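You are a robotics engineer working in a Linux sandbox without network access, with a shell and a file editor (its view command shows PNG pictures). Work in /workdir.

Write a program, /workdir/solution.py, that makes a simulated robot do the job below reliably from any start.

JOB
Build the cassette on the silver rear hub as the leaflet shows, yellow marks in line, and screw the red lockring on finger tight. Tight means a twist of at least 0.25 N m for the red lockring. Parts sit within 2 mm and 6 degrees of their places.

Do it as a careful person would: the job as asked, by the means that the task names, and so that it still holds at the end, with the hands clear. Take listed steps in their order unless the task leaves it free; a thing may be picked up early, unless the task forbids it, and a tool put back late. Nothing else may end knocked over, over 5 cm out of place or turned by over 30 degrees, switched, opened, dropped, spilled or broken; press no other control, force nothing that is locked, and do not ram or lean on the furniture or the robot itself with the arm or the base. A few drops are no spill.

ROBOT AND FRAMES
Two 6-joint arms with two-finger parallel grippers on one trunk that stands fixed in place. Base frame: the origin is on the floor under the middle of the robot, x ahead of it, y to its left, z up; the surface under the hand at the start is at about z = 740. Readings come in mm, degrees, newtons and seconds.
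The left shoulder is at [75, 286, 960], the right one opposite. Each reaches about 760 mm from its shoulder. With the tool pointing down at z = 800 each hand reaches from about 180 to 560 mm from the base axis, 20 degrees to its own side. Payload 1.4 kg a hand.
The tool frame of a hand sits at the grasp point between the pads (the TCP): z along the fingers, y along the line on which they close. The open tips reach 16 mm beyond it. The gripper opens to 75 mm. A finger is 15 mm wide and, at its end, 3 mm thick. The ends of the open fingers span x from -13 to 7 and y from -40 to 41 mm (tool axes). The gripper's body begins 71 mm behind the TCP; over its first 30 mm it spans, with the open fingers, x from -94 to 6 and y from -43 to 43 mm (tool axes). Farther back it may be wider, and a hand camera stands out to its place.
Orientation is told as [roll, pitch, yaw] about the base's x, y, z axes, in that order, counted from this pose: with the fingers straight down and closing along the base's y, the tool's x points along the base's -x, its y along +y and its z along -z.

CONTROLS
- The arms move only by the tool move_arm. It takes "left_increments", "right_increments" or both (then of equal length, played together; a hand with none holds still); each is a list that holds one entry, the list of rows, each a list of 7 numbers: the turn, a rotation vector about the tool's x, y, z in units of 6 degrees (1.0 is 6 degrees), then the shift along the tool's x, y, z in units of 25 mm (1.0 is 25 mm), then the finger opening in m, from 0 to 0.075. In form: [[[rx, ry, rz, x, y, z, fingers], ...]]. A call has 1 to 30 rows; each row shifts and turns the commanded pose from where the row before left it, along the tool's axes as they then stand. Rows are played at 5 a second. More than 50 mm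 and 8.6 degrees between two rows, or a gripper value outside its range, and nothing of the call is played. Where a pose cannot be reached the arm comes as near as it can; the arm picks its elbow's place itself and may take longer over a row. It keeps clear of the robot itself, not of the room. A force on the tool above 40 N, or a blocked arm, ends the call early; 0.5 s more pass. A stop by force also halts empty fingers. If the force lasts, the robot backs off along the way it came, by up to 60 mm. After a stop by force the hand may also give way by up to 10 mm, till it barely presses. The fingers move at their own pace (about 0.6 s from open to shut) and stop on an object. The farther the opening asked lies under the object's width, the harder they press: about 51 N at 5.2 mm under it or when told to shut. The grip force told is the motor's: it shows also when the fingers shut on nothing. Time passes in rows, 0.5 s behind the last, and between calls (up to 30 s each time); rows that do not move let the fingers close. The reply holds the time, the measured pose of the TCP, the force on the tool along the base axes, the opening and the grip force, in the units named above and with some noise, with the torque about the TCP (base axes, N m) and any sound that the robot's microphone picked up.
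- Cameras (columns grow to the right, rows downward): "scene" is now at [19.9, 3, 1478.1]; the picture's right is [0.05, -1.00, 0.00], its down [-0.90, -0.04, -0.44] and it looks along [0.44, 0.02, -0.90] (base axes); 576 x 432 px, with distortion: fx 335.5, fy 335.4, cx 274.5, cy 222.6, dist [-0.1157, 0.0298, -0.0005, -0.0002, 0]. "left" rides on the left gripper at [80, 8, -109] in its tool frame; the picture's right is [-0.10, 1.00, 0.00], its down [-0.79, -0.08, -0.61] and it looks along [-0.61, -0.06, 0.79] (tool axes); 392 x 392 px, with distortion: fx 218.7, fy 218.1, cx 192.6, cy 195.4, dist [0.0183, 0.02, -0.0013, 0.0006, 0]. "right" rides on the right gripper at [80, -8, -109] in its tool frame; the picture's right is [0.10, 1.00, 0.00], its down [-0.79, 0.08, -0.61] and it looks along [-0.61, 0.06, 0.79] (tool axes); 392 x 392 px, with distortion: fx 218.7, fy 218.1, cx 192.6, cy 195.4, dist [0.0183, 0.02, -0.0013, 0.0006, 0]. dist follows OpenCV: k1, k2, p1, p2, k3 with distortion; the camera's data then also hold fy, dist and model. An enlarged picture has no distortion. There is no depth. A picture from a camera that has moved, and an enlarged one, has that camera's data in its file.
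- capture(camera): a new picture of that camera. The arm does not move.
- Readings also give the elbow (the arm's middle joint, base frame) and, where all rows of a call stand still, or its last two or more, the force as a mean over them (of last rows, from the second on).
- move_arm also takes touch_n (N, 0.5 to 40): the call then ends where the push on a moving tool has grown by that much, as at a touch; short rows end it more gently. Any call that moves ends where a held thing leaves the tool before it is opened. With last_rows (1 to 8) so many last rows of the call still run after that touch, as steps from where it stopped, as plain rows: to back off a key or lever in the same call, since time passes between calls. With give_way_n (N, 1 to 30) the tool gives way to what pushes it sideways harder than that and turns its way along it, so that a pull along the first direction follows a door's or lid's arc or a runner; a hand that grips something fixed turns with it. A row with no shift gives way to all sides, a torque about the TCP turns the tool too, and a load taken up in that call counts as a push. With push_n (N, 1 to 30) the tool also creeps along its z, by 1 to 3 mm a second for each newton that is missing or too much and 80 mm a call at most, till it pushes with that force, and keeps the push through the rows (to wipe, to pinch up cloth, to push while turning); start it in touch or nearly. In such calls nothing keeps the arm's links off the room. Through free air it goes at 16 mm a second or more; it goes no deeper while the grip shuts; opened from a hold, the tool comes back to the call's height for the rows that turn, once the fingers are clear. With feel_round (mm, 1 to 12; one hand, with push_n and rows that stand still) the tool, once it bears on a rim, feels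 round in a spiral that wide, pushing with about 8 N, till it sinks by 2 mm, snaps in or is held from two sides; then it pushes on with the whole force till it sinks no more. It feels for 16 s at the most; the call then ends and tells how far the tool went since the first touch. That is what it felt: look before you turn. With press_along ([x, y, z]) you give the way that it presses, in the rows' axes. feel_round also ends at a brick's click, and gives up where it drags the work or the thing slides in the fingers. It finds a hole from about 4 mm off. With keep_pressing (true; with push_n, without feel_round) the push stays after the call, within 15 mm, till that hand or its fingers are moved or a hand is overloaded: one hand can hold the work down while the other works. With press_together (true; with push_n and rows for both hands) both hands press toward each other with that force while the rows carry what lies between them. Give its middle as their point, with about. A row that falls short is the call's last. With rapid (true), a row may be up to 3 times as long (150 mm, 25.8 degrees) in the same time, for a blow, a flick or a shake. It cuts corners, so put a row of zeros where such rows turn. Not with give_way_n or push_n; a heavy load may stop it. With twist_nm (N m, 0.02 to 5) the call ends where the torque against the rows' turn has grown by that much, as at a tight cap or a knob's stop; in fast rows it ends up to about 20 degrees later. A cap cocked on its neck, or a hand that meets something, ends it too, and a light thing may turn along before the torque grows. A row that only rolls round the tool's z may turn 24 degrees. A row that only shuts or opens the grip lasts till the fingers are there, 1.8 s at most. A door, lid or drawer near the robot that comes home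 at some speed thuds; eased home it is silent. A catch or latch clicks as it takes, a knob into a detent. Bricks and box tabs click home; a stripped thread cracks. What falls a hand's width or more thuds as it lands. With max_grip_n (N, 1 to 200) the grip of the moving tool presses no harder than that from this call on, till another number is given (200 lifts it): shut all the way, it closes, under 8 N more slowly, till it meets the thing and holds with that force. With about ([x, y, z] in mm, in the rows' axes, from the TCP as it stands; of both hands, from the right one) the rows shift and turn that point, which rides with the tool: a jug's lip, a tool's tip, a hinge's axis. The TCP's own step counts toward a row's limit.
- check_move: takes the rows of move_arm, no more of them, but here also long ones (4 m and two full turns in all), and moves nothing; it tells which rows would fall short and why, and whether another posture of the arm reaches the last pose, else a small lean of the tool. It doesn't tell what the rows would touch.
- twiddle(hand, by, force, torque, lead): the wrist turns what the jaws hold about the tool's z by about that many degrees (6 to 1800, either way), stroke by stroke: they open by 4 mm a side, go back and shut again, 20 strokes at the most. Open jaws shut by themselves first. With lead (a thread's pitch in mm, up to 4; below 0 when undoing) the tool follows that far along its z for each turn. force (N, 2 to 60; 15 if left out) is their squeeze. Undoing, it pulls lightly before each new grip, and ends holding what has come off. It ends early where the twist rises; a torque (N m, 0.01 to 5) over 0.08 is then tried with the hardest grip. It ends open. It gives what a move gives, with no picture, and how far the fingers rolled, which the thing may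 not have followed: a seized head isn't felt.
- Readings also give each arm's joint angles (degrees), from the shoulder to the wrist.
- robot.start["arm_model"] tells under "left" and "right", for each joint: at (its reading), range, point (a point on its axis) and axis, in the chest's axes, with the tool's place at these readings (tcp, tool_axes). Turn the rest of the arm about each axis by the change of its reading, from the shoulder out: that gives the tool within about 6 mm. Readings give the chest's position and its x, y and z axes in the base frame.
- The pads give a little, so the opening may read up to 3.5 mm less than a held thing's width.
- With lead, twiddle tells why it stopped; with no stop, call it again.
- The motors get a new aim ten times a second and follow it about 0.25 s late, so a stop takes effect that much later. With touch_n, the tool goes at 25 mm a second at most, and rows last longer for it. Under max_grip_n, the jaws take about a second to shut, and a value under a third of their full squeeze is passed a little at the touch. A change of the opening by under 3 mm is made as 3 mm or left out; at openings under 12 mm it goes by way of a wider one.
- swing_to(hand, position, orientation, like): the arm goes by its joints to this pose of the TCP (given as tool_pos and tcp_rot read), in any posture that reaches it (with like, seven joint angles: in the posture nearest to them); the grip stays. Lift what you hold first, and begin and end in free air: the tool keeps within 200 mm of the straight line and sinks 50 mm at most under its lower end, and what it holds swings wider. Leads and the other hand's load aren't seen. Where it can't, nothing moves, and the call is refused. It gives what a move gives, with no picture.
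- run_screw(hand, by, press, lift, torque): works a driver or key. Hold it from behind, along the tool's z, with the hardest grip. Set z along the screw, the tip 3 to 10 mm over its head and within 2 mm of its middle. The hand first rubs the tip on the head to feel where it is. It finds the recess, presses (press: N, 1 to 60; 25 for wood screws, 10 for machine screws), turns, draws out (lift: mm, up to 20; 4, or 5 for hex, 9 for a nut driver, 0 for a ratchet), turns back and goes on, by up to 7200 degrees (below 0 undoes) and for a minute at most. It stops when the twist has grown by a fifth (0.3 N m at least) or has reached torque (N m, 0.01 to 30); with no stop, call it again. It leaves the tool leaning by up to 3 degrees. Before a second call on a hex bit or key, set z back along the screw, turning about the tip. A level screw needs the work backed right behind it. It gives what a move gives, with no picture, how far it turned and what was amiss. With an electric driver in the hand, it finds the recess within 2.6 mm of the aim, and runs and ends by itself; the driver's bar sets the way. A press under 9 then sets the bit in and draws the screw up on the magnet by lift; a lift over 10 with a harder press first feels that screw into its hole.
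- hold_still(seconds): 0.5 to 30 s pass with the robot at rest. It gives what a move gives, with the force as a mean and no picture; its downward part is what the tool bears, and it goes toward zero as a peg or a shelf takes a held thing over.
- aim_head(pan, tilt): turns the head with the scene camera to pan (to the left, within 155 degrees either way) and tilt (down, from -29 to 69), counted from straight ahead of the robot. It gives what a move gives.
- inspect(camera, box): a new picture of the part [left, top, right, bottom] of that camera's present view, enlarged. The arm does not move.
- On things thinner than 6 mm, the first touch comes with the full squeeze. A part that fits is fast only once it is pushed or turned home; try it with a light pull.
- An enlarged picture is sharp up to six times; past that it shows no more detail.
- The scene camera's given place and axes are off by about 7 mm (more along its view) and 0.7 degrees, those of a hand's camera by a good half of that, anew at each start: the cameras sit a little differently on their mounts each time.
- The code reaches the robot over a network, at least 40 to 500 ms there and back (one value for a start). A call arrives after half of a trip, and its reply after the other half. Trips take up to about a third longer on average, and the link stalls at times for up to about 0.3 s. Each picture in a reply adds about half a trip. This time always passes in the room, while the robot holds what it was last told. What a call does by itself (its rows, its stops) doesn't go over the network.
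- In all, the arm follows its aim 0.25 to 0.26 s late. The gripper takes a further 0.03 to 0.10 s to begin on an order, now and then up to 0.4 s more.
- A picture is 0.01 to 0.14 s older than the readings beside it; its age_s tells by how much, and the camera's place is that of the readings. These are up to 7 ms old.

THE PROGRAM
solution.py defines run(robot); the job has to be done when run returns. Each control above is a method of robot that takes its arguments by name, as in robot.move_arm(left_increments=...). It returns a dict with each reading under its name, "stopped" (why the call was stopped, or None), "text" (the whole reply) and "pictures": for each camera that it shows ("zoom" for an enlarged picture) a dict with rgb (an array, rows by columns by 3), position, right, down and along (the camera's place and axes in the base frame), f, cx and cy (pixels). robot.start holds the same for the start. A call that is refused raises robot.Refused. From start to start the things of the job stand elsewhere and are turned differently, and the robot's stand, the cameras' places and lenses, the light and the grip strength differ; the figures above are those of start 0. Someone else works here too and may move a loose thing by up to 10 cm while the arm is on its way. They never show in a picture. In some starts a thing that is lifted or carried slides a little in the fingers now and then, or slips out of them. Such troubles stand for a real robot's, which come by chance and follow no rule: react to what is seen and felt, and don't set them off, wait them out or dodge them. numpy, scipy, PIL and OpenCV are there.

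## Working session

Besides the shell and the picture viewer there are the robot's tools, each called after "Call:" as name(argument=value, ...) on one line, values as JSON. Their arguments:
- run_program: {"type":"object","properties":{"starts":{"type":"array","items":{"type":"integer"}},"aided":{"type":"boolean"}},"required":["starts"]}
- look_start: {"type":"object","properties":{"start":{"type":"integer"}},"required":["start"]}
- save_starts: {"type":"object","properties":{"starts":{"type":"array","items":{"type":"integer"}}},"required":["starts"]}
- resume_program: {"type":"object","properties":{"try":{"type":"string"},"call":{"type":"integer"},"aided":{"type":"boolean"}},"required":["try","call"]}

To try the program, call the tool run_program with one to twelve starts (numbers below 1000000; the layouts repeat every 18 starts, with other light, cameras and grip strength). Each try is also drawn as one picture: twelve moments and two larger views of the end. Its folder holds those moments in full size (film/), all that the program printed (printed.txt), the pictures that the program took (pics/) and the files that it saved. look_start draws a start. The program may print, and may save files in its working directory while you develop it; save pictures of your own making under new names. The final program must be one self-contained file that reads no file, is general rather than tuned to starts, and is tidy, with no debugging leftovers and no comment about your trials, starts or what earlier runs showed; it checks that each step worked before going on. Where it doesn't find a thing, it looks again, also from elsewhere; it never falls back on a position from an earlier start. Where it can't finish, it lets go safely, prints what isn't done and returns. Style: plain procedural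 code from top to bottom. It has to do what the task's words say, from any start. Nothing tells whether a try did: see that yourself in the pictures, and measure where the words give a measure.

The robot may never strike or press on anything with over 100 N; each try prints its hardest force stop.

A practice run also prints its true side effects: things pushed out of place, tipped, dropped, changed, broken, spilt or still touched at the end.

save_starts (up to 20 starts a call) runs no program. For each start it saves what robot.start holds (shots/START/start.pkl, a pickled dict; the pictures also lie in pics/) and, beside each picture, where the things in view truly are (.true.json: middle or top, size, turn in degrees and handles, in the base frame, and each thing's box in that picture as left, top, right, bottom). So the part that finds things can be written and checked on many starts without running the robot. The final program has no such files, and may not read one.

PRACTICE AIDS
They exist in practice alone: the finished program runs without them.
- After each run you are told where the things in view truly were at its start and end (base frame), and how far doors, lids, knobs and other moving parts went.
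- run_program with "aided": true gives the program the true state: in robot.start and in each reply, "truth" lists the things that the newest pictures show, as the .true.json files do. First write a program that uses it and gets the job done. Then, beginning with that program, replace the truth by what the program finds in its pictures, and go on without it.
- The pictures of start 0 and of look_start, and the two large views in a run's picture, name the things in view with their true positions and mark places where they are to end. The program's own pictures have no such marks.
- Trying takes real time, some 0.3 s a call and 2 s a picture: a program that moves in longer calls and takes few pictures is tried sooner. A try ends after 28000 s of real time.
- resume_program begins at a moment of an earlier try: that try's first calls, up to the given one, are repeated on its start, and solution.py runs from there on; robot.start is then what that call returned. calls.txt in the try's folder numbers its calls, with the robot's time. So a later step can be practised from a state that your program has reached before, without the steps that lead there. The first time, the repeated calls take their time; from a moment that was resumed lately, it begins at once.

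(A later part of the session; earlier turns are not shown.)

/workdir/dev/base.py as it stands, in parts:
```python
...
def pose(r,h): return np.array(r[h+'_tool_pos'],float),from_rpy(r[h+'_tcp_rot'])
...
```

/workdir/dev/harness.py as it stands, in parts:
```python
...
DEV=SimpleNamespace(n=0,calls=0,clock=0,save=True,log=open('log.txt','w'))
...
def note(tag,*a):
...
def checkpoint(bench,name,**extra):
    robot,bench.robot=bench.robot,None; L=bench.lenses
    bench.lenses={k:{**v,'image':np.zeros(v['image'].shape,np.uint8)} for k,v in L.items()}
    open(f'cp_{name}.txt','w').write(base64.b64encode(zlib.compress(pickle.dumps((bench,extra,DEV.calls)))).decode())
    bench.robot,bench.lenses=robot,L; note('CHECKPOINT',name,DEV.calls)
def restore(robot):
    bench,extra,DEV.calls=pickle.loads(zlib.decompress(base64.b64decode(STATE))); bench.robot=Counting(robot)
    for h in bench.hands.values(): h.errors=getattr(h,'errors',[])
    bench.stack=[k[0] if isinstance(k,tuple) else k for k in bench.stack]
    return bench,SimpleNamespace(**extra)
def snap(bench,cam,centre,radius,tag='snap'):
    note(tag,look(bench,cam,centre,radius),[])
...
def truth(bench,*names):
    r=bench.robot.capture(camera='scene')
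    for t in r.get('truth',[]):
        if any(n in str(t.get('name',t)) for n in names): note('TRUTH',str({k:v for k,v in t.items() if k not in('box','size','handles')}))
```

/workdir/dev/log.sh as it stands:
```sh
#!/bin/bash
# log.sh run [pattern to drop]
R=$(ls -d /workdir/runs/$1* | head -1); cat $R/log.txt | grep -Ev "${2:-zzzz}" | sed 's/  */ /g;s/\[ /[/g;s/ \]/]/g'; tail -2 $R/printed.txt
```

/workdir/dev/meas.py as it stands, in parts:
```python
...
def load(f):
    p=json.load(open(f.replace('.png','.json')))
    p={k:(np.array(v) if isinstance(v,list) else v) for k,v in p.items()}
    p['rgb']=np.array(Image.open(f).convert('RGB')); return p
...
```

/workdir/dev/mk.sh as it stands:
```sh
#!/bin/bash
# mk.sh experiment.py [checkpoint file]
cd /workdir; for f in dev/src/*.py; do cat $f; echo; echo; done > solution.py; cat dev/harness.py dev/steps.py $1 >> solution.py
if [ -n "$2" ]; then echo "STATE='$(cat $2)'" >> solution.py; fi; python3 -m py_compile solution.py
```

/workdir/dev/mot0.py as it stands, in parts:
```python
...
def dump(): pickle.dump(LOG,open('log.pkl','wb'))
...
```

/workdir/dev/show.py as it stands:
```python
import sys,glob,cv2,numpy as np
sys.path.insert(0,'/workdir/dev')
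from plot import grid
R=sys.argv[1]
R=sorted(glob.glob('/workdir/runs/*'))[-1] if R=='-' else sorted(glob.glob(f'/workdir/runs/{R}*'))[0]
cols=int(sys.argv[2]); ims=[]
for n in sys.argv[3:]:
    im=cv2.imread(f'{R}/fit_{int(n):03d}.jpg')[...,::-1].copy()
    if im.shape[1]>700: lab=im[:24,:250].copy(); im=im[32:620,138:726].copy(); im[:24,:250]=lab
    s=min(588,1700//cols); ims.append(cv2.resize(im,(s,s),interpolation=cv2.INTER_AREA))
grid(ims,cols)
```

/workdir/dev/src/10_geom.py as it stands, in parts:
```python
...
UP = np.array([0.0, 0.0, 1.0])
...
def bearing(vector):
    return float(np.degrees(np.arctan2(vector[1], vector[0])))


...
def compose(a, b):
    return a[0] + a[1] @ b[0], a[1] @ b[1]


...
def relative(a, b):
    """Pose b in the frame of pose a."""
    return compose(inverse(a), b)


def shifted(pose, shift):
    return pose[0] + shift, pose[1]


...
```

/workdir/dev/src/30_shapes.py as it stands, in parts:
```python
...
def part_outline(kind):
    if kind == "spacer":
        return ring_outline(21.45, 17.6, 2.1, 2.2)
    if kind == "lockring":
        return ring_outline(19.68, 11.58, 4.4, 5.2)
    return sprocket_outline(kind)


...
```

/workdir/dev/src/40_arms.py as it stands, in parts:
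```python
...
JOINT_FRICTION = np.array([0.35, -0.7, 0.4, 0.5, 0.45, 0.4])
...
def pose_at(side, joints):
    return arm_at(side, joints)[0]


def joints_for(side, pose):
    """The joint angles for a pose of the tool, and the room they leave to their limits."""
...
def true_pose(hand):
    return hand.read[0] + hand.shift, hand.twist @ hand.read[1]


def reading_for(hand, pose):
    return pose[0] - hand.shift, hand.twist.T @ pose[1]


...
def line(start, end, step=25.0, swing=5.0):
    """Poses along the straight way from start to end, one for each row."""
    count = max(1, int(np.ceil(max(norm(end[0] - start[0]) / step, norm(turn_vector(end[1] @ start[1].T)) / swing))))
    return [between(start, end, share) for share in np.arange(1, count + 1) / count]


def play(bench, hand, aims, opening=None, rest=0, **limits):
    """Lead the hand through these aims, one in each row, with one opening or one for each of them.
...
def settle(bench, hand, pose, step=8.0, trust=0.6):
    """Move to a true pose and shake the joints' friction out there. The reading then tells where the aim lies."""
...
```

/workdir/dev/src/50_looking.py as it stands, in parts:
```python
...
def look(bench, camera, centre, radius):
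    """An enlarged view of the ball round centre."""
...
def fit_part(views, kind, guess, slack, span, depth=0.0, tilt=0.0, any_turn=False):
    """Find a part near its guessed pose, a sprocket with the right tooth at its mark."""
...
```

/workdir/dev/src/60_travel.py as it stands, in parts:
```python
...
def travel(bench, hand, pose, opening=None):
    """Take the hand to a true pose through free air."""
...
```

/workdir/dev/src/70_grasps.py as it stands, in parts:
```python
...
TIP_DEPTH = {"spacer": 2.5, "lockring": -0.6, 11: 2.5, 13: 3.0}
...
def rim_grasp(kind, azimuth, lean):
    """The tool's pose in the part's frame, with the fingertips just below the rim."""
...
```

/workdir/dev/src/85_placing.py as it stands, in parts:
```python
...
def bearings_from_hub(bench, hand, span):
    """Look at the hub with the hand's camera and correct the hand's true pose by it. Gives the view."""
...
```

```bash
cd /workdir; dev/log.sh 022 'zzz' | cut -c1-520 | tail -42; python3 dev/show.py 022 3 9 10 11 >/dev/null; ls runs/022_start1/*.jpg | wc -l
```

```text
[656 1039s] TRUTH {'name': 'twenty-eight-tooth sprocket', 'centre': [485.0, -5.0, 848.0], 'yaw': -90.0, 'tilt': 0, 'foot_top_z': [847.0, 849.0]}
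[656 1039s] TRUTH {'name': 'twenty-four-tooth sprocket', 'centre': [485.0, -4.0, 853.0], 'yaw': -90.0, 'tilt': 0, 'foot_top_z': [852.0, 854.0]}
[656 1039s] TRUTH {'name': 'twenty-one-tooth sprocket', 'centre': [485.0, -4.0, 857.0], 'yaw': -90.0, 'tilt': 0, 'foot_top_z': [856.0, 858.0]}
[656 1039s] TRUTH {'name': 'black spacer ring', 'centre': [485.0, -4.0, 873.0], 'yaw': -89.0, 'tilt': 0, 'foot_top_z': [872.0, 875.0]}
[656 1039s] TRUTH {'name': 'nineteen-tooth sprocket', 'centre': [485.0, -5.0, 862.0], 'yaw': -90.0, 'tilt': 0, 'foot_top_z': [861.0, 863.0]}
[656 1039s] TRUTH {'name': 'seventeen-tooth sprocket', 'centre': [485.0, -5.0, 867.0], 'yaw': -90.0, 'tilt': 0, 'foot_top_z': [866.0, 868.0]}
[656 1039s] TRUTH {'name': 'fifteen-tooth sprocket', 'centre': [485.0, -5.0, 871.0], 'yaw': -90.0, 'tilt': 0, 'foot_top_z': [870.0, 872.0]}
[656 1039s] TRUTH {'name': 'thirteen-tooth sprocket', 'centre': [485.0, -5.0, 876.0], 'yaw': -90.0, 'tilt': 0, 'foot_top_z': [875.0, 877.0]}
[656 1039s] TRUTH {'name': 'eleven-tooth sprocket', 'centre': [485.0, -5.0, 879.0], 'yaw': -90.0, 'tilt': 0, 'foot_top_z': [877.0, 881.0]}
[656 1039s] TRUTH {'name': 'red lockring', 'centre': [485.0, -5.0, 888.0], 'yaw': -88.0, 'tilt': 0, 'foot_top_z': [882.0, 893.0]}
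[656 1039s] TRUTH {'name': 'silver rear hub', 'centre': [485.0, -5.0, 819.0], 'yaw': -90.0, 'tilt': 0, 'foot_top_z': [749.0, 888.0]}
[656 1039s] TRUTH {'name': 'cassette job board', 'centre': [425.0, -5.0, 756.0], 'yaw': -90.0, 'tilt': 0, 'foot_top_z': [740.0, 773.0]}
[656 1039s] TRUTH {'name': 'cassette leaflet', 'centre': [735.0, 24.0, 873.0], 'yaw': -89.0, 'tilt': 0, 'foot_top_z': [740.0, 1005.0]}
[656 1039s] az 30.45 24.73
[656 1039s] CHECKPOINT ringon 656
[657 1041s] turned [0.8 0.1 2.3] [-0.5 0.5 -19.3] [-3.7 -2.9 -0.1] [-9. -3. 6.] ce: 56.6
right_joint angles: [37.6, 45.5, 0.0, 58.7, 52.8, 103.6, 21.2]
right_elbow: [225.0, -173.1, 1145.2]
right joints allow a turn about the tool's z of: [90.0, -140.0]
chest position: [-0.0, -0.1, 960.1]
chest axes: [[1.0, 0.0, 0.0], [0.0, 1.0, 0.0], [0.0, 0.0, 1.0]]
head pan, tilt: [0.0, 62.0]
[658 1041s] TRUTH {'name': 'red lockring', 'centre': [485.0, -5.0, 887.0], 'yaw': -108.0, 'tilt': 0, 'foot_top_z': [882.0, 893.0]}
[658 1041s] TRUTH {'name': 'silver rear hub', 'centre': [485.0, -5.0, 819.0], 'yaw': -90.0, 'tilt': 0, 'foot_top_z': [749.0, 888.0]}
[659 1043s] turned [1.1 0.8 2.7] [-0.5 0.7 -38.7] [-3.7 -2.7 0.] [-21. 5. 3.] ce: 57.7
right_joint angles: [38.7, 49.5, 0.0, 51.2, 61.2, 111.1, 41.1]
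right_elbow: [232.0, -162.0, 1131.0]
right joints allow a turn about the tool's z of: [70.0, -160.0]
chest position: [-0.0, -0.1, 960.1]
chest axes: [[1.0, 0.0, 0.0], [0.0, 1.0, 0.0], [0.0, 0.0, 1.0]]
head pan, tilt: [0.0, 62.0]
[660 1043s] TRUTH {'name': 'red lockring', 'centre': [485.0, -5.0, 887.0], 'yaw': -127.0, 'tilt': 0, 'foot_top_z': [882.0, 893.0]}
[660 1043s] TRUTH {'name': 'silver rear hub', 'centre': [485.0, -5.0, 819.0], 'yaw': -90.0, 'tilt': 0, 'foot_top_z': [749.0, 888.0]}
[661 1043s] hub hand #5 0.58 [-1. -0.7 0.7] [-0.1 0.8 0.1]
[663 1043s] held #8 0.69 [0.1 0.1 -0.] [-0.1 1.7 0.]
[663 1043s] on hub [-0. 0. 2.1] [-0.2 -0.1 -38.8]
[666 1048s] TRUTH {'name': 'red lockring', 'centre': [485.0, -5.0, 887.0], 'yaw': -127.0, 'tilt': 0, 'foot_top_z': [882.0, 893.0]}
[666 1048s] TRUTH {'name': 'silver rear hub', 'centre': [485.0, -5.0, 819.0], 'yaw': -90.0, 'tilt': 0, 'foot_top_z': [749.0, 888.0]}
[667 1048s] snap #9
[668 1048s] snap #10
[669 1048s] snap #11
[669 1048s] CHECKPOINT ringfree 669
11
```

View /workdir/pics/a.png

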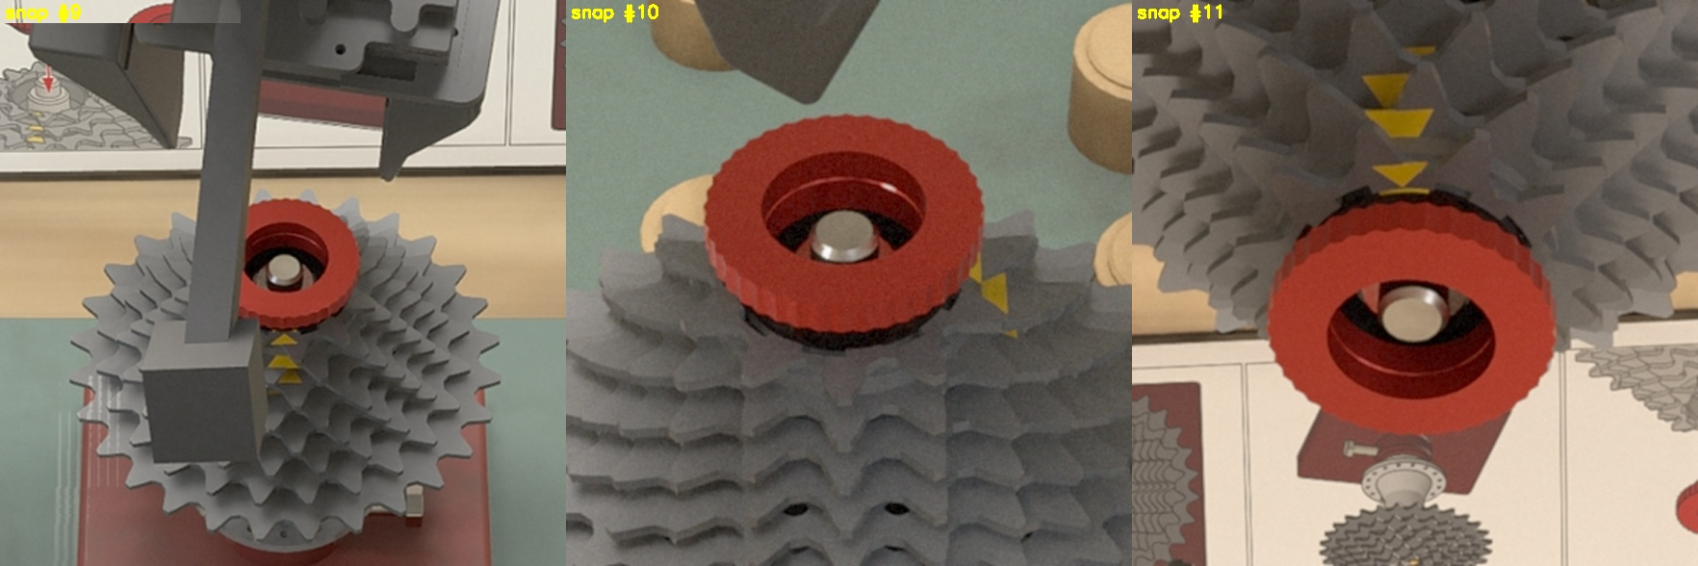

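```bash
cd /workdir; cat > dev/e10.py <<'E'
def ring_grip(bench,az,lean,top):
    return compose((bench.hub[0]+top*bench.hub[1][:,2],np.eye(3)),rim_grasp('lockring',az,lean))
def run(robot):
    bench,x=restore(robot); hand=x.hand
    TIP_DEPTH['lockring']=-1.0
    lean,hi,lo=30,95,-25
    top=12.1
    travel(bench,hand,shifted(ring_grip(bench,hi,lean,top),20*UP),58.)
    bearings_from_hub(bench,hand,10)
    for k in range(24):
        ring=SimpleNamespace(kind='lockring',pose=compose(bench.hub,(top*UP,np.eye(3))))
        for _ in range(4):
            settle(bench,hand,ring_grip(bench,hi,lean,top))
            bearings_from_hub(bench,hand,4)
            view=look(bench,hand.name,ring.pose[0],30)
            seen,share=fit_part([view],'lockring',ring.pose,[.5,.5,3,.5,.5,.5],3)
            top=relative(bench.hub,seen)[0][2]
            err=ring_grip(bench,hi,lean,top)[0]-true_pose(hand)[0]
            note('ring',view,[(part_outline('lockring'),seen)],share,float(top),err)
            if (np.abs(err)<[1.5,1.5,.7]).all(): break
        play(bench,hand,[],0.,rest=4,max_grip_n=200)
        note('grip',hand.width,hand.torque*100)
        checkpoint(bench,f'stroke{k}',hand=hand,top=top)
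        saved=hand.shift,hand.twist
        aims=[reading_for(hand,ring_grip(bench,az,lean,top-(hi-az)/360*1.5)) for az in np.arange(hi-5,lo-1,-5)]
        stopped=play(bench,hand,aims,rest=1,twist_nm=.45)
        az=bearing(true_pose(hand)[1][:,2])
        note('turned',az,true_pose(hand)[0]-ring_grip(bench,az,lean,top)[0],hand.force,hand.torque*100,hand.width)
        truth(bench,'lockring','hub')
        if stopped: break
        play(bench,hand,[],58.,rest=3)
        play(bench,hand,[reading_for(hand,ring_grip(bench,a,lean,top+3)) for a in np.linspace(az,hi,17)])
    checkpoint(bench,'tight',hand=hand,top=top)
    note('text',DEV.last['text'])
    for cam in ('scene','left','right'): snap(bench,cam,bench.hub[0],40)
E
dev/mk.sh dev/e10.py runs/022_start1/cp_ringfree.txt
```

```text
(no output)
```

Call:
resume_program(try="022_start1", call=669, aided=true)

```text
start 1: the program ran to its end; ended at 1568 s after 310 calls; force stops 0; side effects: cog is still touched; cog lockring is still touched; picture: runs/023_start1/film.png
truly, at the start (base frame, mm): twenty-eight-tooth sprocket middle [500.0, 320.0, 770.0], turned -78.0 degrees; black spacer ring middle [325.0, -130.0, 772.0], turned -90.0 degrees; twenty-four-tooth sprocket middle [505.0, 165.0, 770.0], turned -105.0 degrees; black spacer ring middle [325.0, -205.0, 772.0], turned -90.0 degrees; twenty-one-tooth sprocket middle [340.0, 330.0, 770.0], turned -70.0 degrees; black spacer ring middle [325.0, -280.0, 772.0], turned -90.0 degrees; nineteen-tooth sprocket middle [355.0, 205.0, 770.0], turned -98.0 degrees; black spacer ring middle [410.0, -130.0, 772.0], turned -90.0 degrees; seventeen-tooth sprocket middle [515.0, -145.0, 770.0], turned -76.0 degrees; black spacer ring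 middle [410.0, -205.0, 772.0], turned -90.0 degrees; fifteen-tooth sprocket middle [340.0, 95.0, 770.0], turned -108.0 degrees; black spacer ring middle [410.0, -280.0, 772.0], turned -90.0 degrees; thirteen-tooth sprocket middle [520.0, -340.0, 770.0], turned -81.0 degrees; eleven-tooth sprocket middle [520.0, -248.0, 771.0], turned -102.0 degrees; red lockring middle [375.0, -355.0, 766.0], turned -90.0 degrees; cassette job board middle [425.0, -5.0, 756.0], turned -90.0 degrees
truly, at the end (base frame, mm): twenty-eight-tooth sprocket middle [485.0, -5.0, 848.0], turned -90.0 degrees; twenty-four-tooth sprocket middle [485.0, -5.0, 853.0], turned -91.0 degrees; twenty-one-tooth sprocket middle [485.0, -5.0, 857.0], turned -91.0 degrees; black spacer ring middle [485.0, -5.0, 874.0], turned -90.0 degrees; nineteen-tooth sprocket middle [485.0, -5.0, 862.0], turned -91.0 degrees; seventeen-tooth sprocket middle [485.0, -5.0, 867.0], turned -91.0 degrees; fifteen-tooth sprocket middle [485.0, -5.0, 871.0], turned -91.0 degrees; thirteen-tooth sprocket middle [485.0, -5.0, 876.0], turned -90.0 degrees; eleven-tooth sprocket middle [485.0, -5.0, 880.0], turned -91.0 degrees; red lockring middle [485.0, -5.0, 881.0], turned -101.0 degrees; silver rear hub middle [485.0, -5.0, 819.0], turned -90.0 degrees; cassette job board middle [425.0, -5.0, 756.0], turned -90.0 degrees; cassette leaflet middle [735.0, 24.0, 873.0], turned -89.0 degrees
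```

```bash
cd /workdir; dev/log.sh 023 'settled|CHECKP|hub hand' | sed "s/'name': //;s/'tilt'.*//" | cut -c1-220 | head -120
```

```text
[674 1060s] ring #3 0.75 12.26 [-1.4 2.2 0.4]
[677 1063s] ring #5 0.75 12.31 [0.6 0.8 -3.]
[680 1067s] ring #7 0.76 12.32 [2.8 0.7 3.3]
[683 1070s] ring #9 0.71 12.17 [-0.6 -0.6 -2.5]
[684 1072s] grip 37.10 [-3. 10. 5.]
[685 1078s] turned -25.15 [-1.3 -3.7 4.8] [-1. -0.5 0.] [-40. 18. 9.] 36.70
[686 1078s] TRUTH {'red lockring', 'centre': [485.0, -5.0, 887.0], 'yaw': 114.0, 
[686 1078s] TRUTH {'silver rear hub', 'centre': [485.0, -5.0, 819.0], 'yaw': -90.0, 
[691 1087s] ring #11 0.71 11.77 [1.9 -0.7 -2.2]
[694 1091s] ring #13 0.73 11.76 [1.3 1.2 1.5]
[697 1094s] ring #15 0.74 12.13 [-0.3 2.4 -2.7]
[700 1098s] ring #17 0.73 11.95 [-0.5 1.7 0.6]
[701 1100s] grip 37.10 [0. 5. 0.]
[702 1106s] turned -25.18 [-3.5 -3.1 2.] [-1.1 -1.9 0.6] [-43. 19. 5.] 37.10
[703 1106s] TRUTH {'red lockring', 'centre': [485.0, -5.0, 887.0], 'yaw': -6.0, 
[703 1106s] TRUTH {'silver rear hub', 'centre': [485.0, -5.0, 819.0], 'yaw': -90.0, 
[708 1114s] ring #19 0.71 11.59 [1.5 0.6 0.6]
[711 1118s] ring #21 0.70 11.46 [0.6 1.5 -1.7]
[714 1122s] ring #23 0.70 11.54 [0.5 0.5 1.]
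[717 1126s] ring #25 0.71 11.70 [1.8 1.1 0.6]
[718 1128s] grip 37.20 [4. -1. 0.]
[719 1133s] turned -25.65 [-2.8 -3. 2.5] [-2. -2.4 0.3] [-14. -1. 10.] 37.10
[720 1133s] TRUTH {'red lockring', 'centre': [485.0, -5.0, 886.0], 'yaw': -127.0, 
[720 1133s] TRUTH {'silver rear hub', 'centre': [485.0, -5.0, 819.0], 'yaw': -90.0, 
[725 1142s] ring #27 0.72 11.23 [1.2 0.6 -2.4]
[728 1146s] ring #29 0.75 11.15 [1.9 1.5 1.9]
[731 1150s] ring #31 0.72 11.25 [0.1 -1.5 -2.9]
[734 1153s] ring #33 0.72 11.31 [0.5 1.6 -0.2]
[735 1155s] grip 37.20 [2. 2. 0.]
[736 1161s] turned -24.61 [-2.7 -3.4 2.7] [-0.6 -1.2 -0.2] [-45. 27. 8.] 37.10
[737 1161s] TRUTH {'red lockring', 'centre': [485.0, -5.0, 886.0], 'yaw': 114.0, 
[737 1161s] TRUTH {'silver rear hub', 'centre': [485.0, -5.0, 819.0], 'yaw': -90.0, 
[742 1170s] ring #35 0.75 11.04 [1. 1.5 0.4]
[743 1172s] grip 37.40 [2. 3. 1.]
[744 1178s] turned -25.16 [-2.5 -3.4 2.3] [-1.8 -1.5 0.] [-42. 27. 7.] 37.10
[745 1178s] TRUTH {'red lockring', 'centre': [485.0, -5.0, 886.0], 'yaw': -5.0, 
[745 1178s] TRUTH {'silver rear hub', 'centre': [485.0, -5.0, 819.0], 'yaw': -90.0, 
[750 1186s] ring #37 0.72 10.50 [1.2 -0. -4.1]
[753 1190s] ring #39 0.74 10.54 [-1.2 0.5 -3.7]
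[756 1194s] ring #41 0.73 10.43 [0.6 0.3 -0.3]
[757 1196s] grip 37.20 [1. -6. 3.]
[758 1201s] turned -25.17 [-2. -3.3 2.7] [-0.9 -1.2 0.] [-44. 27. 7.] 37.10
[759 1201s] TRUTH {'red lockring', 'centre': [485.0, -5.0, 885.0], 'yaw': -126.0, 
[759 1201s] TRUTH {'silver rear hub', 'centre': [485.0, -5.0, 819.0], 'yaw': -90.0, 
[764 1210s] ring #43 0.78 10.15 [2. 0.9 1.1]
[767 1214s] ring #45 0.76 9.96 [0.6 0.9 -0.4]
[768 1216s] grip 37.20 [-1. -1. 5.]
[769 1222s] turned -25.06 [-3. -3.1 2.8] [-2.2 -2.5 0.1] [-21. 8. 10.] 37.10
[770 1222s] TRUTH {'red lockring', 'centre': [485.0, -5.0, 885.0], 'yaw': 115.0, 
[770 1222s] TRUTH {'silver rear hub', 'centre': [485.0, -5.0, 819.0], 'yaw': -90.0, 
[775 1231s] ring #47 0.73 9.29 [2.1 1.4 -1.8]
[778 1234s] ring #49 0.73 10.30 [0.6 -1.2 -2.7]
[781 1238s] ring #51 0.75 9.67 [0.1 2.4 2.]
[784 1242s] ring #53 0.74 9.81 [0.4 0.4 3.2]
[785 1244s] grip 37.60 [2. -23. 3.]
[786 1250s] turned -24.76 [-2.4 -2.6 0.4] [-0.9 -2. -0.3] [-34. 22. 9.] 37.40
[787 1250s] TRUTH {'red lockring', 'centre': [485.0, -5.0, 885.0], 'yaw': -6.0, 
[787 1250s] TRUTH {'silver rear hub', 'centre': [485.0, -5.0, 819.0], 'yaw': -90.0, 
[792 1258s] ring #55 0.71 9.42 [0.1 0.2 -5.5]
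[795 1262s] ring #57 0.73 9.45 [1.2 0.8 0.6]
[796 1264s] grip 37.20 [1. 23. 6.]
[797 1270s] turned -25.26 [-2.5 -2.9 2.] [-0.7 -1.2 0.2] [-37. 23. 8.] 37.10
[798 1270s] TRUTH {'red lockring', 'centre': [485.0, -5.0, 884.0], 'yaw': -126.0, 
[798 1270s] TRUTH {'silver rear hub', 'centre': [485.0, -5.0, 819.0], 'yaw': -90.0, 
[803 1279s] ring #59 0.74 9.09 [0.5 1.3 -2.]
[806 1283s] ring #61 0.73 9.17 [0.3 1.3 -0.8]
[809 1286s] ring #63 0.75 9.02 [-0. -0.5 1.9]
[812 1290s] ring #65 0.72 9.07 [-0.7 2. -4.]
[813 1292s] grip 0.00 [4. 4. 2.]
[814 1298s] turned -23.44 [-0. -0.5 6.1] [-1. -2.3 0.8] [-2. -1. 2.] 0.00
[815 1298s] TRUTH {'red lockring', 'centre': [485.0, -5.0, 884.0], 'yaw': -126.0, 
[815 1298s] TRUTH {'silver rear hub', 'centre': [485.0, -5.0, 819.0], 'yaw': -90.0, 
[820 1307s] ring #67 0.73 9.19 [1. 0.8 -0.8]
[823 1311s] ring #69 0.74 9.18 [1.3 0.6 -1.1]
[826 1314s] ring #71 0.72 9.10 [0.9 0.7 -0.8]
[829 1318s] ring #73 0.73 9.18 [0.1 -0.8 1.3]
[830 1320s] grip 38.10 [1. -1. 1.]
[831 1326s] turned -25.19 [-1.3 -2.6 -0.3] [-0.1 0.8 -0.6] [-43. 15. 5.] 38.10
[832 1326s] TRUTH {'red lockring', 'centre': [485.0, -5.0, 884.0], 'yaw': 135.0, 
[832 1326s] TRUTH {'silver rear hub', 'centre': [485.0, -5.0, 819.0], 'yaw': -90.0, 
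[837 1335s] ring #75 0.73 8.77 [2.2 2. 0.]
[840 1338s] ring #77 0.74 8.82 [1. -0.2 -1.3]
[843 1342s] ring #79 0.73 8.85 [0.2 -0.6 1.8]
[846 1346s] ring #81 0.74 8.72 [0.3 0.8 -1.9]
[847 1348s] grip 37.10 [-7. 8. -2.]
[848 1353s] turned -24.69 [-2.6 -2.6 4.2] [-1.7 -1. 0.] [-37. 11. 12.] 37.10
[849 1353s] TRUTH {'red lockring', 'centre': [485.0, -5.0, 884.0], 'yaw': 19.0, 
[849 1353s] TRUTH {'silver rear hub', 'centre': [485.0, -5.0, 819.0], 'yaw': -90.0, 
[854 1362s] ring #83 0.70 9.07 [0.5 1.9 -0.3]
[857 1366s] ring #85 0.73 8.38 [1.4 1.2 -0.9]
[860 1369s] ring #87 0.74 8.44 [-0.1 2.1 2.]
[863 1373s] ring #89 0.75 8.63 [0.9 -0.1 -2.2]
[864 1375s] grip 36.90 [-1. 6. 1.]
[865 1381s] turned -24.53 [-2. -2.7 4.5] [-1.2 -1.8 1.2] [-41. 15. 6.] 36.90
[866 1381s] TRUTH {'red lockring', 'centre': [485.0, -5.0, 883.0], 'yaw': -99.0, 
[866 1381s] TRUTH {'silver rear hub', 'centre': [485.0, -5.0, 819.0], 'yaw': -90.0, 
[871 1390s] ring #91 0.76 8.13 [1.4 1.7 0.3]
[874 1393s] ring #93 0.77 8.13 [0.2 0.1 -1.8]
[877 1397s] ring #95 0.76 8.26 [1.1 1.2 0.8]
[880 1401s] ring #97 0.75 8.14 [-0.1 1.2 1.]
[881 1403s] grip 37.10 [3. -7. 4.]
[882 1409s] turned -25.86 [-2.5 -3.6 1.8] [-2.8 -3.5 0.] [-15. -2. 8.] 37.10
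[883 1409s] TRUTH {'red lockring', 'centre': [485.0, -5.0, 883.0], 'yaw': 143.0, 
[883 1409s] TRUTH {'silver rear hub', 'centre': [485.0, -5.0, 819.0], 'yaw': -90.0, 
[888 1418s] ring #99 0.72 7.86 [0.6 0.7 -2.3]
[891 1422s] ring #101 0.76 7.79 [0.5 0.5 -1.8]
[894 1426s] ring #103 0.67 7.68 [1.4 1.5 1.1]
[897 1429s] ring #105 0.73 7.59 [1.1 0.6 2.]
[898 1436s] grip 40.80 [-12. 39. 2.]
[899 1443s] turned -24.98 [-3.1 -2.8 1.] [-3.9 -4. -0.2] [-25. -2. 11.] 37.10
[900 1443s] TRUTH {'red lockring', 'centre': [485.0, -5.0, 883.0], 'yaw': 22.0, 
[900 1443s] TRUTH {'silver rear hub', 'centre': [485.0, -5.0, 819.0], 'yaw': -90.0, 
[905 1452s] ring #107 0.71 7.26 [1. 1.9 -0.7]
[908 1455s] ring #109 0.75 7.26 [1.4 0.8 -4.6]
[911 1459s] ring #111 0.74 7.35 [0.6 1.4 3.]
[914 1463s] ring #113 0.76 7.16 [0.2 0.4 -1.4]
[915 1465s] grip 37.10 [-1. 12. 8.]
[916 1470s] turned -25.17 [-2. -1.9 2.9] [-1.5 -1.9 0.] [-21. 12. 8.] 37.10
[917 1470s] TRUTH {'red lockring', 'centre': [485.0, -5.0, 882.0], 'yaw': -97.0, 
[917 1470s] TRUTH {'silver rear hub', 'centre': [485.0, -5.0, 819.0], 'yaw': -90.0, 
```

```bash
cd /workdir; dev/log.sh 023 'CHECKP|hub hand|rear hub' | sed "s/'name': //;s/'tilt'.*//" | cut -c1-220 | tail -75; dev/log.sh 023 zzz | grep CHECKP | tail -4
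```

```text
[871 1390s] ring #91 0.76 8.13 [1.4 1.7 0.3]
[872 1393s] settled [0.5 0.7 1.7] [0.1 -0.3 0.1]
[874 1393s] ring #93 0.77 8.13 [0.2 0.1 -1.8]
[875 1397s] settled [-0.9 0.1 -1.2] [-0.1 -0. 0.2]
[877 1397s] ring #95 0.76 8.26 [1.1 1.2 0.8]
[878 1401s] settled [0.7 -0.4 -1.] [0.1 0.2 -0.1]
[880 1401s] ring #97 0.75 8.14 [-0.1 1.2 1.]
[881 1403s] grip 37.10 [3. -7. 4.]
[882 1409s] turned -25.86 [-2.5 -3.6 1.8] [-2.8 -3.5 0.] [-15. -2. 8.] 37.10
[883 1409s] TRUTH {'red lockring', 'centre': [485.0, -5.0, 883.0], 'yaw': 143.0, 
[886 1418s] settled [0.3 -0.4 1.6] [0.3 -0.1 0.2]
[888 1418s] ring #99 0.72 7.86 [0.6 0.7 -2.3]
[889 1422s] settled [0.1 0.2 2.3] [0. -0.1 0.2]
[891 1422s] ring #101 0.76 7.79 [0.5 0.5 -1.8]
[892 1426s] settled [-0.6 -0.2 -1.2] [-0.1 0.2 -0.2]
[894 1426s] ring #103 0.67 7.68 [1.4 1.5 1.1]
[895 1429s] settled [0. 0.1 -1.9] [-0.1 0. -0.]
[897 1429s] ring #105 0.73 7.59 [1.1 0.6 2.]
[898 1436s] grip 40.80 [-12. 39. 2.]
[899 1443s] turned -24.98 [-3.1 -2.8 1.] [-3.9 -4. -0.2] [-25. -2. 11.] 37.10
[900 1443s] TRUTH {'red lockring', 'centre': [485.0, -5.0, 883.0], 'yaw': 22.0, 
[903 1452s] settled [-0.6 -1.1 0.3] [0. 0. 0.1]
[905 1452s] ring #107 0.71 7.26 [1. 1.9 -0.7]
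[906 1455s] settled [-0.4 -0.4 4.2] [0.2 -0. -0.1]
[908 1455s] ring #109 0.75 7.26 [1.4 0.8 -4.6]
[909 1459s] settled [0.1 -0.8 -2.7] [-0.1 0. -0.2]
[911 1459s] ring #111 0.74 7.35 [0.6 1.4 3.]
[912 1463s] settled [0.4 -0.1 1.5] [-0.1 -0.2 0.1]
[914 1463s] ring #113 0.76 7.16 [0.2 0.4 -1.4]
[915 1465s] grip 37.10 [-1. 12. 8.]
[916 1470s] turned -25.17 [-2. -1.9 2.9] [-1.5 -1.9 0.] [-21. 12. 8.] 37.10
[917 1470s] TRUTH {'red lockring', 'centre': [485.0, -5.0, 882.0], 'yaw': -97.0, 
[920 1479s] settled [-1.7 -0.4 -0.9] [0. 0.3 -0.1]
[922 1479s] ring #115 0.73 7.08 [2.3 1.6 0.1]
[923 1483s] settled [-0.2 -0.4 0.1] [0. 0.2 0.1]
[925 1483s] ring #117 0.75 6.79 [1.2 0.8 -0.]
[926 1485s] grip 37.20 [5. 7. 4.]
[927 1491s] turned -24.77 [-2.6 -2.2 2.8] [-0.1 -1.2 -0.7] [-35. 28. 5.] 37.10
[928 1491s] TRUTH {'red lockring', 'centre': [485.0, -5.0, 882.0], 'yaw': 144.0, 
[931 1500s] settled [0.1 -0.4 2.5] [-0.1 -0.2 -0.2]
[933 1500s] ring #119 0.75 6.47 [0.6 1.1 -2.7]
[934 1503s] settled [-0.6 -0.6 -2.] [0. 0.2 -0.1]
[936 1503s] ring #121 0.74 6.63 [1.6 1.3 1.9]
[937 1507s] settled [-0.1 -0.3 1.5] [-0. -0.2 0.3]
[939 1507s] ring #123 0.74 6.65 [1. 0.5 -1.6]
[940 1511s] settled [0.2 -0.2 -0.3] [0.1 -0. -0.3]
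[942 1511s] ring #125 0.74 6.61 [0.3 1.2 0.3]
[943 1513s] grip 37.20 [-2. -7. 1.]
[944 1518s] turned -25.27 [-3. -2.9 2.3] [-1.2 -1.3 0.1] [-52. 34. 5.] 37.10
[945 1518s] TRUTH {'red lockring', 'centre': [485.0, -5.0, 881.0], 'yaw': 24.0, 
[948 1527s] settled [-0.6 -0.2 1.] [0.1 -0. 0.1]
[950 1527s] ring #127 0.78 6.31 [1.4 0.3 -1.5]
[951 1531s] settled [0.4 -0. 2.2] [0.2 -0.1 0.2]
[953 1531s] ring #129 0.77 6.20 [0.2 0.3 -2.6]
[954 1535s] settled [0.2 -0.2 -0.8] [-0.2 -0.2 -0.1]
[956 1535s] ring #131 0.73 6.21 [0.8 0.7 0.9]
[957 1538s] settled [-0.6 -0.3 -1.7] [-0.1 0.4 0.]
[959 1538s] ring #133 0.76 6.23 [1.6 0.4 1.2]
[960 1540s] grip 37.10 [-8. -26. 0.]
[961 1548s] turned -24.81 [-2.9 -2.3 2.8] [-1.1 -1.6 0.6] [-38. 18. 18.] 37.10
[962 1548s] TRUTH {'red lockring', 'centre': [485.0, -5.0, 881.0], 'yaw': -95.0, 
[965 1557s] settled [-1. -0.7 0.8] [0.1 0. -0.2]
[967 1557s] ring #135 0.77 5.88 [1.3 1.9 -1.7]
[968 1561s] settled [-0.2 -0.8 2.4] [0.2 -0.1 -0.1]
[970 1561s] ring #137 0.74 5.29 [0.8 2.1 -3.]
[971 1564s] settled [-0.4 0.3 0.4] [-0.3 -0.1 0.1]
[973 1564s] ring #139 0.78 5.59 [1. 0.3 -0.1]
[974 1566s] grip 37.40 [-5. 4. 10.]
[975 1568s] STOPPED stopped in row 3 (right hand): the torque grew by the amount asked; the commanded pose is now the measured one
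[975 1568s] turned 91.07 [0.5 0.1 0.] [-1.6 -1. -0.2] [0. 8. -4.] 37.20
[976 1568s] TRUTH {'red lockring', 'centre': [485.0, -5.0, 881.0], 'yaw': -101.0, 
[976 1568s] text taken
[977 1568s] snap #140
[978 1568s] snap #141
[979 1568s] snap #142
[943 1513s] CHECKPOINT stroke17 943
[960 1540s] CHECKPOINT stroke18 960
[974 1566s] CHECKPOINT stroke19 974
[976 1568s] CHECKPOINT tight 976
```

```bash
cd /workdir
cat > dev/e11.py <<'E'
def ring_grip(bench,az,lean,top):
    return compose((bench.hub[0]+top*bench.hub[1][:,2],np.eye(3)),rim_grasp('lockring',az,lean))
def dith(bench,hand,aim,scale,st):
    q=joints_for(hand.side,aim)[0]
    aims=[pose_at(hand.side,q+JOINT_FRICTION*scale*s) for s in st]
    play(bench,hand,aims+[aim])
def alt(a,b,n,rep=1): return np.repeat(np.linspace(a,b,n)*(-1)**np.arange(n),rep)
def run(robot):
    bench,x=restore(robot); hand=x.hand
    play(bench,hand,[],58.,rest=3)
    play(bench,hand,line(hand.aim,shifted(hand.aim,40*UP),10),rest=1)
    rng=np.random.default_rng(0); one=np.ones(6); out=[]
    V={'A':(one,alt(1.8,.6,12)),'B':(one*[1,1.5,1,1,1,1],alt(1.8,.6,12)),'C':(one*[1,2,1,1,1,1],alt(1.8,.4,16)),
       'D':(one,alt(1.7,.5,12,2)),'E':(one*1.4,alt(1.8,.4,18)),'F':(one*[1,-1.5,1,1,1,1],alt(1.8,.6,12)),'G':(one*[1,1.3,1,1,1,1],alt(1.8,.4,26))}
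    for P,(az,lean,dx) in enumerate([(95,30,0),(30,25,0),(75,30,50)]):
        base=reading_for(hand,shifted(ring_grip(bench,az,lean,45),[dx,0,0]))
        play(bench,hand,line(hand.aim,base),rest=1)
        for rep in range(9):
            for k,(sc,st) in V.items():
                aim=shifted(base,rng.uniform(-4,4,3)); q0=joints_for(hand.side,hand.read)[0]
                dith(bench,hand,aim,sc,st)
                q=joints_for(hand.side,aim)[0]
                out.append((P,k,q,q0-q,joints_for(hand.side,hand.read)[0]-q,hand.read[0]-aim[0]))
    pickle.dump(out,open('dith.pkl','wb'))
E
dev/mk.sh dev/e11.py runs/023_start1/cp_tight.txt
```

```text
(no output)
```

Call:
resume_program(try="023_start1", call=976)

```text
start 1: the program ran to its end; ended at 2383 s after 194 calls; force stops 0; side effects: none; picture: runs/024_start1/film.png
truly, at the start (base frame, mm): twenty-eight-tooth sprocket middle [500.0, 320.0, 770.0], turned -78.0 degrees; black spacer ring middle [325.0, -130.0, 772.0], turned -90.0 degrees; twenty-four-tooth sprocket middle [505.0, 165.0, 770.0], turned -105.0 degrees; black spacer ring middle [325.0, -205.0, 772.0], turned -90.0 degrees; twenty-one-tooth sprocket middle [340.0, 330.0, 770.0], turned -70.0 degrees; black spacer ring middle [325.0, -280.0, 772.0], turned -90.0 degrees; nineteen-tooth sprocket middle [355.0, 205.0, 770.0], turned -98.0 degrees; black spacer ring middle [410.0, -130.0, 772.0], turned -90.0 degrees; seventeen-tooth sprocket middle [515.0, -145.0, 770.0], turned -76.0 degrees; black spacer ring middle [410.0, -205.0, 772.0], turned -90.0 degrees; fifteen-tooth sprocket middle [340.0, 95.0, 770.0], turned -108.0 degrees; black spacer ring middle [410.0, -280.0, 772.0], turned -90.0 degrees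; thirteen-tooth sprocket middle [520.0, -340.0, 770.0], turned -81.0 degrees; eleven-tooth sprocket middle [520.0, -248.0, 771.0], turned -102.0 degrees; red lockring middle [375.0, -355.0, 766.0], turned -90.0 degrees; cassette job board middle [425.0, -5.0, 756.0], turned -90.0 degrees
truly, at the end (base frame, mm): twenty-eight-tooth sprocket middle [485.0, -5.0, 848.0], turned -90.0 degrees; twenty-four-tooth sprocket middle [485.0, -5.0, 853.0], turned -91.0 degrees; twenty-one-tooth sprocket middle [485.0, -5.0, 857.0], turned -91.0 degrees; nineteen-tooth sprocket middle [485.0, -5.0, 862.0], turned -91.0 degrees; seventeen-tooth sprocket middle [485.0, -5.0, 867.0], turned -91.0 degrees; fifteen-tooth sprocket middle [485.0, -5.0, 872.0], turned -91.0 degrees; thirteen-tooth sprocket middle [485.0, -5.0, 876.0], turned -90.0 degrees; eleven-tooth sprocket middle [485.0, -5.0, 880.0], turned -91.0 degrees; red lockring middle [485.0, -5.0, 881.0], turned -101.0 degrees; silver rear hub middle [485.0, -5.0, 819.0], turned -90.0 degrees; cassette job board middle [425.0, -5.0, 756.0], turned -90.0 degrees; cassette leaflet middle [735.0, 24.0, 873.0], turned -89.0 degrees
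```

```bash
cd /workdir; python3 - <<'E'
import pickle,numpy as np
np.set_printoptions(precision=2,suppress=True,linewidth=200)
o=pickle.load(open('runs/024_start1/dith.pkl','rb'))
for P in range(3):
    print(P,[r[2] for r in o if r[0]==P][0])
    for k in 'ABCDEFG':
        r=[x for x in o if x[0]==P and x[1]==k]
        e=np.array([x[4] for x in r]); p=np.array([x[5] for x in r])
        print(' ',k,'q mean',e.mean(0),'sd',e.std(0),'pos',p.mean(0),p.std(0))
E
```

```text
0 [ 30.89  53.44  37.26  75.11  66.13 -63.82]
  A q mean [-0.02  0.91 -1.89  1.31 -0.16 -0.68] sd [0.08 0.17 0.48 0.29 0.08 0.1 ] pos [0.32 0.26 0.67] [0.53 0.72 1.86]
  B q mean [ 0.03  0.71 -1.39  1.1  -0.17 -0.66] sd [0.06 0.34 0.6  0.37 0.06 0.11] pos [-0.5   0.39  0.04] [0.41 0.52 1.31]
  C q mean [ 0.05  0.8  -1.51  1.1  -0.11 -0.62] sd [0.07 0.55 1.09 0.67 0.1  0.11] pos [-0.3   0.5  -0.23] [0.43 0.47 2.62]
  D q mean [ 0.03  0.94 -1.81  1.28 -0.13 -0.69] sd [0.04 0.6  1.18 0.72 0.08 0.12] pos [-0.16  0.41 -0.14] [0.57 0.35 2.28]
  E q mean [ 0.02  0.79 -1.73  1.25 -0.1  -0.63] sd [0.03 0.38 0.78 0.39 0.06 0.05] pos [0.01 0.33 0.93] [0.63 0.48 1.1 ]
  F q mean [ 0.02  0.46 -0.83  0.69 -0.08 -0.62] sd [0.05 0.32 0.78 0.48 0.07 0.1 ] pos [-0.23  0.15 -0.33] [0.56 0.61 1.67]
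  G q mean [ 0.03  0.75 -1.45  1.09 -0.13 -0.67] sd [0.07 0.35 0.79 0.41 0.1  0.08] pos [-0.19  0.42  0.02] [0.7  0.64 1.42]
1 [36.17 42.8  56.47 54.6  94.96  2.24]
  A q mean [-0.09  0.38 -0.9   0.56 -0.39 -0.75] sd [0.04 0.13 0.15 0.14 0.08 0.06] pos [0.84 0.32 0.94] [0.42 0.5  0.99]
  B q mean [-0.06  0.4  -0.8   0.46 -0.34 -0.74] sd [0.04 0.19 0.47 0.34 0.11 0.09] pos [0.77 0.46 0.35] [0.46 0.54 1.21]
  C q mean [-0.04  0.38 -0.91  0.63 -0.29 -0.67] sd [0.06 0.17 0.42 0.26 0.06 0.12] pos [0.52 0.36 0.94] [0.81 0.59 1.04]
  D q mean [-0.07  0.4  -0.79  0.48 -0.32 -0.75] sd [0.04 0.14 0.42 0.25 0.1  0.12] pos [0.76 0.26 0.29] [0.64 0.66 1.87]
  E q mean [-0.06  0.4  -0.87  0.57 -0.38 -0.77] sd [0.06 0.14 0.46 0.21 0.08 0.08] pos [0.63 0.35 0.64] [0.77 0.63 1.25]
  F q mean [-0.06  0.37 -0.74  0.51 -0.38 -0.73] sd [0.07 0.16 0.45 0.33 0.1  0.16] pos [0.4  0.33 0.26] [0.8  0.44 0.98]
  G q mean [-0.05  0.45 -1.01  0.69 -0.34 -0.74] sd [0.05 0.13 0.23 0.15 0.11 0.14] pos [0.61 0.42 0.88] [0.32 0.4  0.57]
2 [ 29.31  66.21  13.76  77.74  71.44 -44.93]
  A q mean [ 0.74 -7.85 13.99 -8.34  1.74  4.23] sd [0.07 1.36 3.06 1.57 0.09 0.09] pos [-7.29  0.86  6.08] [1.07 0.55 1.83]
  B q mean [ 0.7  -6.08 10.49 -6.47  1.68  4.18] sd [0.05 2.83 5.98 2.93 0.12 0.1 ] pos [-7.26  0.61  5.53] [1.31 0.66 2.34]
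  C q mean [ 0.74 -6.34 10.92 -6.76  1.72  4.18] sd [0.1  2.34 5.04 2.47 0.09 0.1 ] pos [-7.47  0.78  5.89] [1.08 0.61 2.02]
  D q mean [ 0.71 -7.63 13.83 -8.21  1.62  4.18] sd [0.07 2.07 4.34 2.3  0.08 0.13] pos [-8.01  0.49  4.43] [0.49 0.69 1.02]
  E q mean [ 0.72 -6.12 10.47 -6.57  1.66  4.2 ] sd [0.07 2.54 5.32 2.82 0.1  0.11] pos [-7.62  0.69  5.78] [0.49 0.61 1.93]
  F q mean [ 0.73 -7.45 13.58 -8.08  1.66  4.12] sd [0.1  2.11 4.18 2.17 0.08 0.1 ] pos [-8.43  0.32  3.65] [0.59 0.94 2.54]
  G q mean [ 0.75 -7.77 14.04 -8.36  1.68  4.25] sd [0.08 2.09 4.41 2.27 0.13 0.12] pos [-8.09  0.76  4.77] [0.53 0.78 1.5 ]
```

```bash
cd /workdir; cat dev/pairs.py; wc -l runs/*/pairs.txt; cat dev/dv.py | head -30
```

```text
exec(open('dev/dv.py').read())
import sys
for f in sys.argv[1:]:
  last=None
  for r in np.loadtxt(f):
    s=int(r[0]); read=(r[3:6],turn(r[6:9])); true=(r[9:12],turn(r[12:15]))
    q=joints_for(s,read)[0]
    if last is not None and last[0]==s and np.abs(q-last[1]).max()<8: continue
    last=(s,q)
    print(s,int(r[1]),int(r[2]),q.round(0),'dq',(joints_for(s,true)[0]-q).round(1),'sh',(true[0]-read[0]).round(1),'tw',turn_vector(true[1]@read[1].T).round(1),'tool',turn_vector(read[1].T@true[1]).round(1))
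   22 runs/016_start1/pairs.txt
   36 runs/017_start1/pairs.txt
    8 runs/018_start1/pairs.txt
  104 runs/019_start1/pairs.txt
    9 runs/020_start1/pairs.txt
   11 runs/021_start1/pairs.txt
    2 runs/022_start1/pairs.txt
   70 runs/023_start1/pairs.txt
  262 total
import sys,glob,json,pickle,time
sys.path.insert(0,'/workdir/dev')
for f in sorted(glob.glob('/workdir/dev/src/*.py')): exec(compile(open(f).read(),f,'exec'))
from plot import panel,grid
from PIL import Image
np.set_printoptions(precision=2,suppress=True,linewidth=180)
def loadpic(f):
    p=json.load(open(f.replace('.png','.json')))
    p={k:(np.array(v) if isinstance(v,list) else v) for k,v in p.items()}
    p['rgb']=np.array(Image.open(f).convert('RGB')); return p
def loadview(f):
    p=loadpic(f); return make_view(p,camera_pose(p))
def overlay(view,items,sc=1.5,gam=.7,rad=6):
    im=cv2.resize(((view['image']/255.)**gam*255).astype(np.uint8),None,fx=sc,fy=sc,interpolation=cv2.INTER_CUBIC)
    for outline,pose in items:
        P,u,n,w=projected_edges(view,outline,pose)
        if not len(P): continue
        o,s=nearest_edges(view,u,n,1.5)
        for a,b,c in zip(u,o,s):
            cv2.circle(im,tuple(int(round((v+.5)*sc*8-4)) for v in a),rad,(0,255,0) if abs(b)<.8 and c>.3 else (255,0,0),-1,cv2.LINE_AA,3)
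    return im
def fit_shape(views,poses,make,th,free,slack,reaches=(3,2,1.5,1.5)):
    """alternate: linearised joint fit of shape and poses"""
    th=dict(th); poses=list(poses)
    for reach in reaches:
        rows=[];nv=len(views);nf=len(free)
        for j,(v,p) in enumerate(zip(views,poses)):
            eye=(v['pose'][0]-p[0])@p[1]; E=make(th)(eye)
            X=E[:,:3]@p[1].T+p[0]; u=project(v,X); t=project(v,X+.01*E[:,3:6]@p[1].T)-u; n=unit(t[:,::-1]*[1,-1]+1e-12)
            ok=in_picture(v,u,3)&(E[:,6]>0)
```

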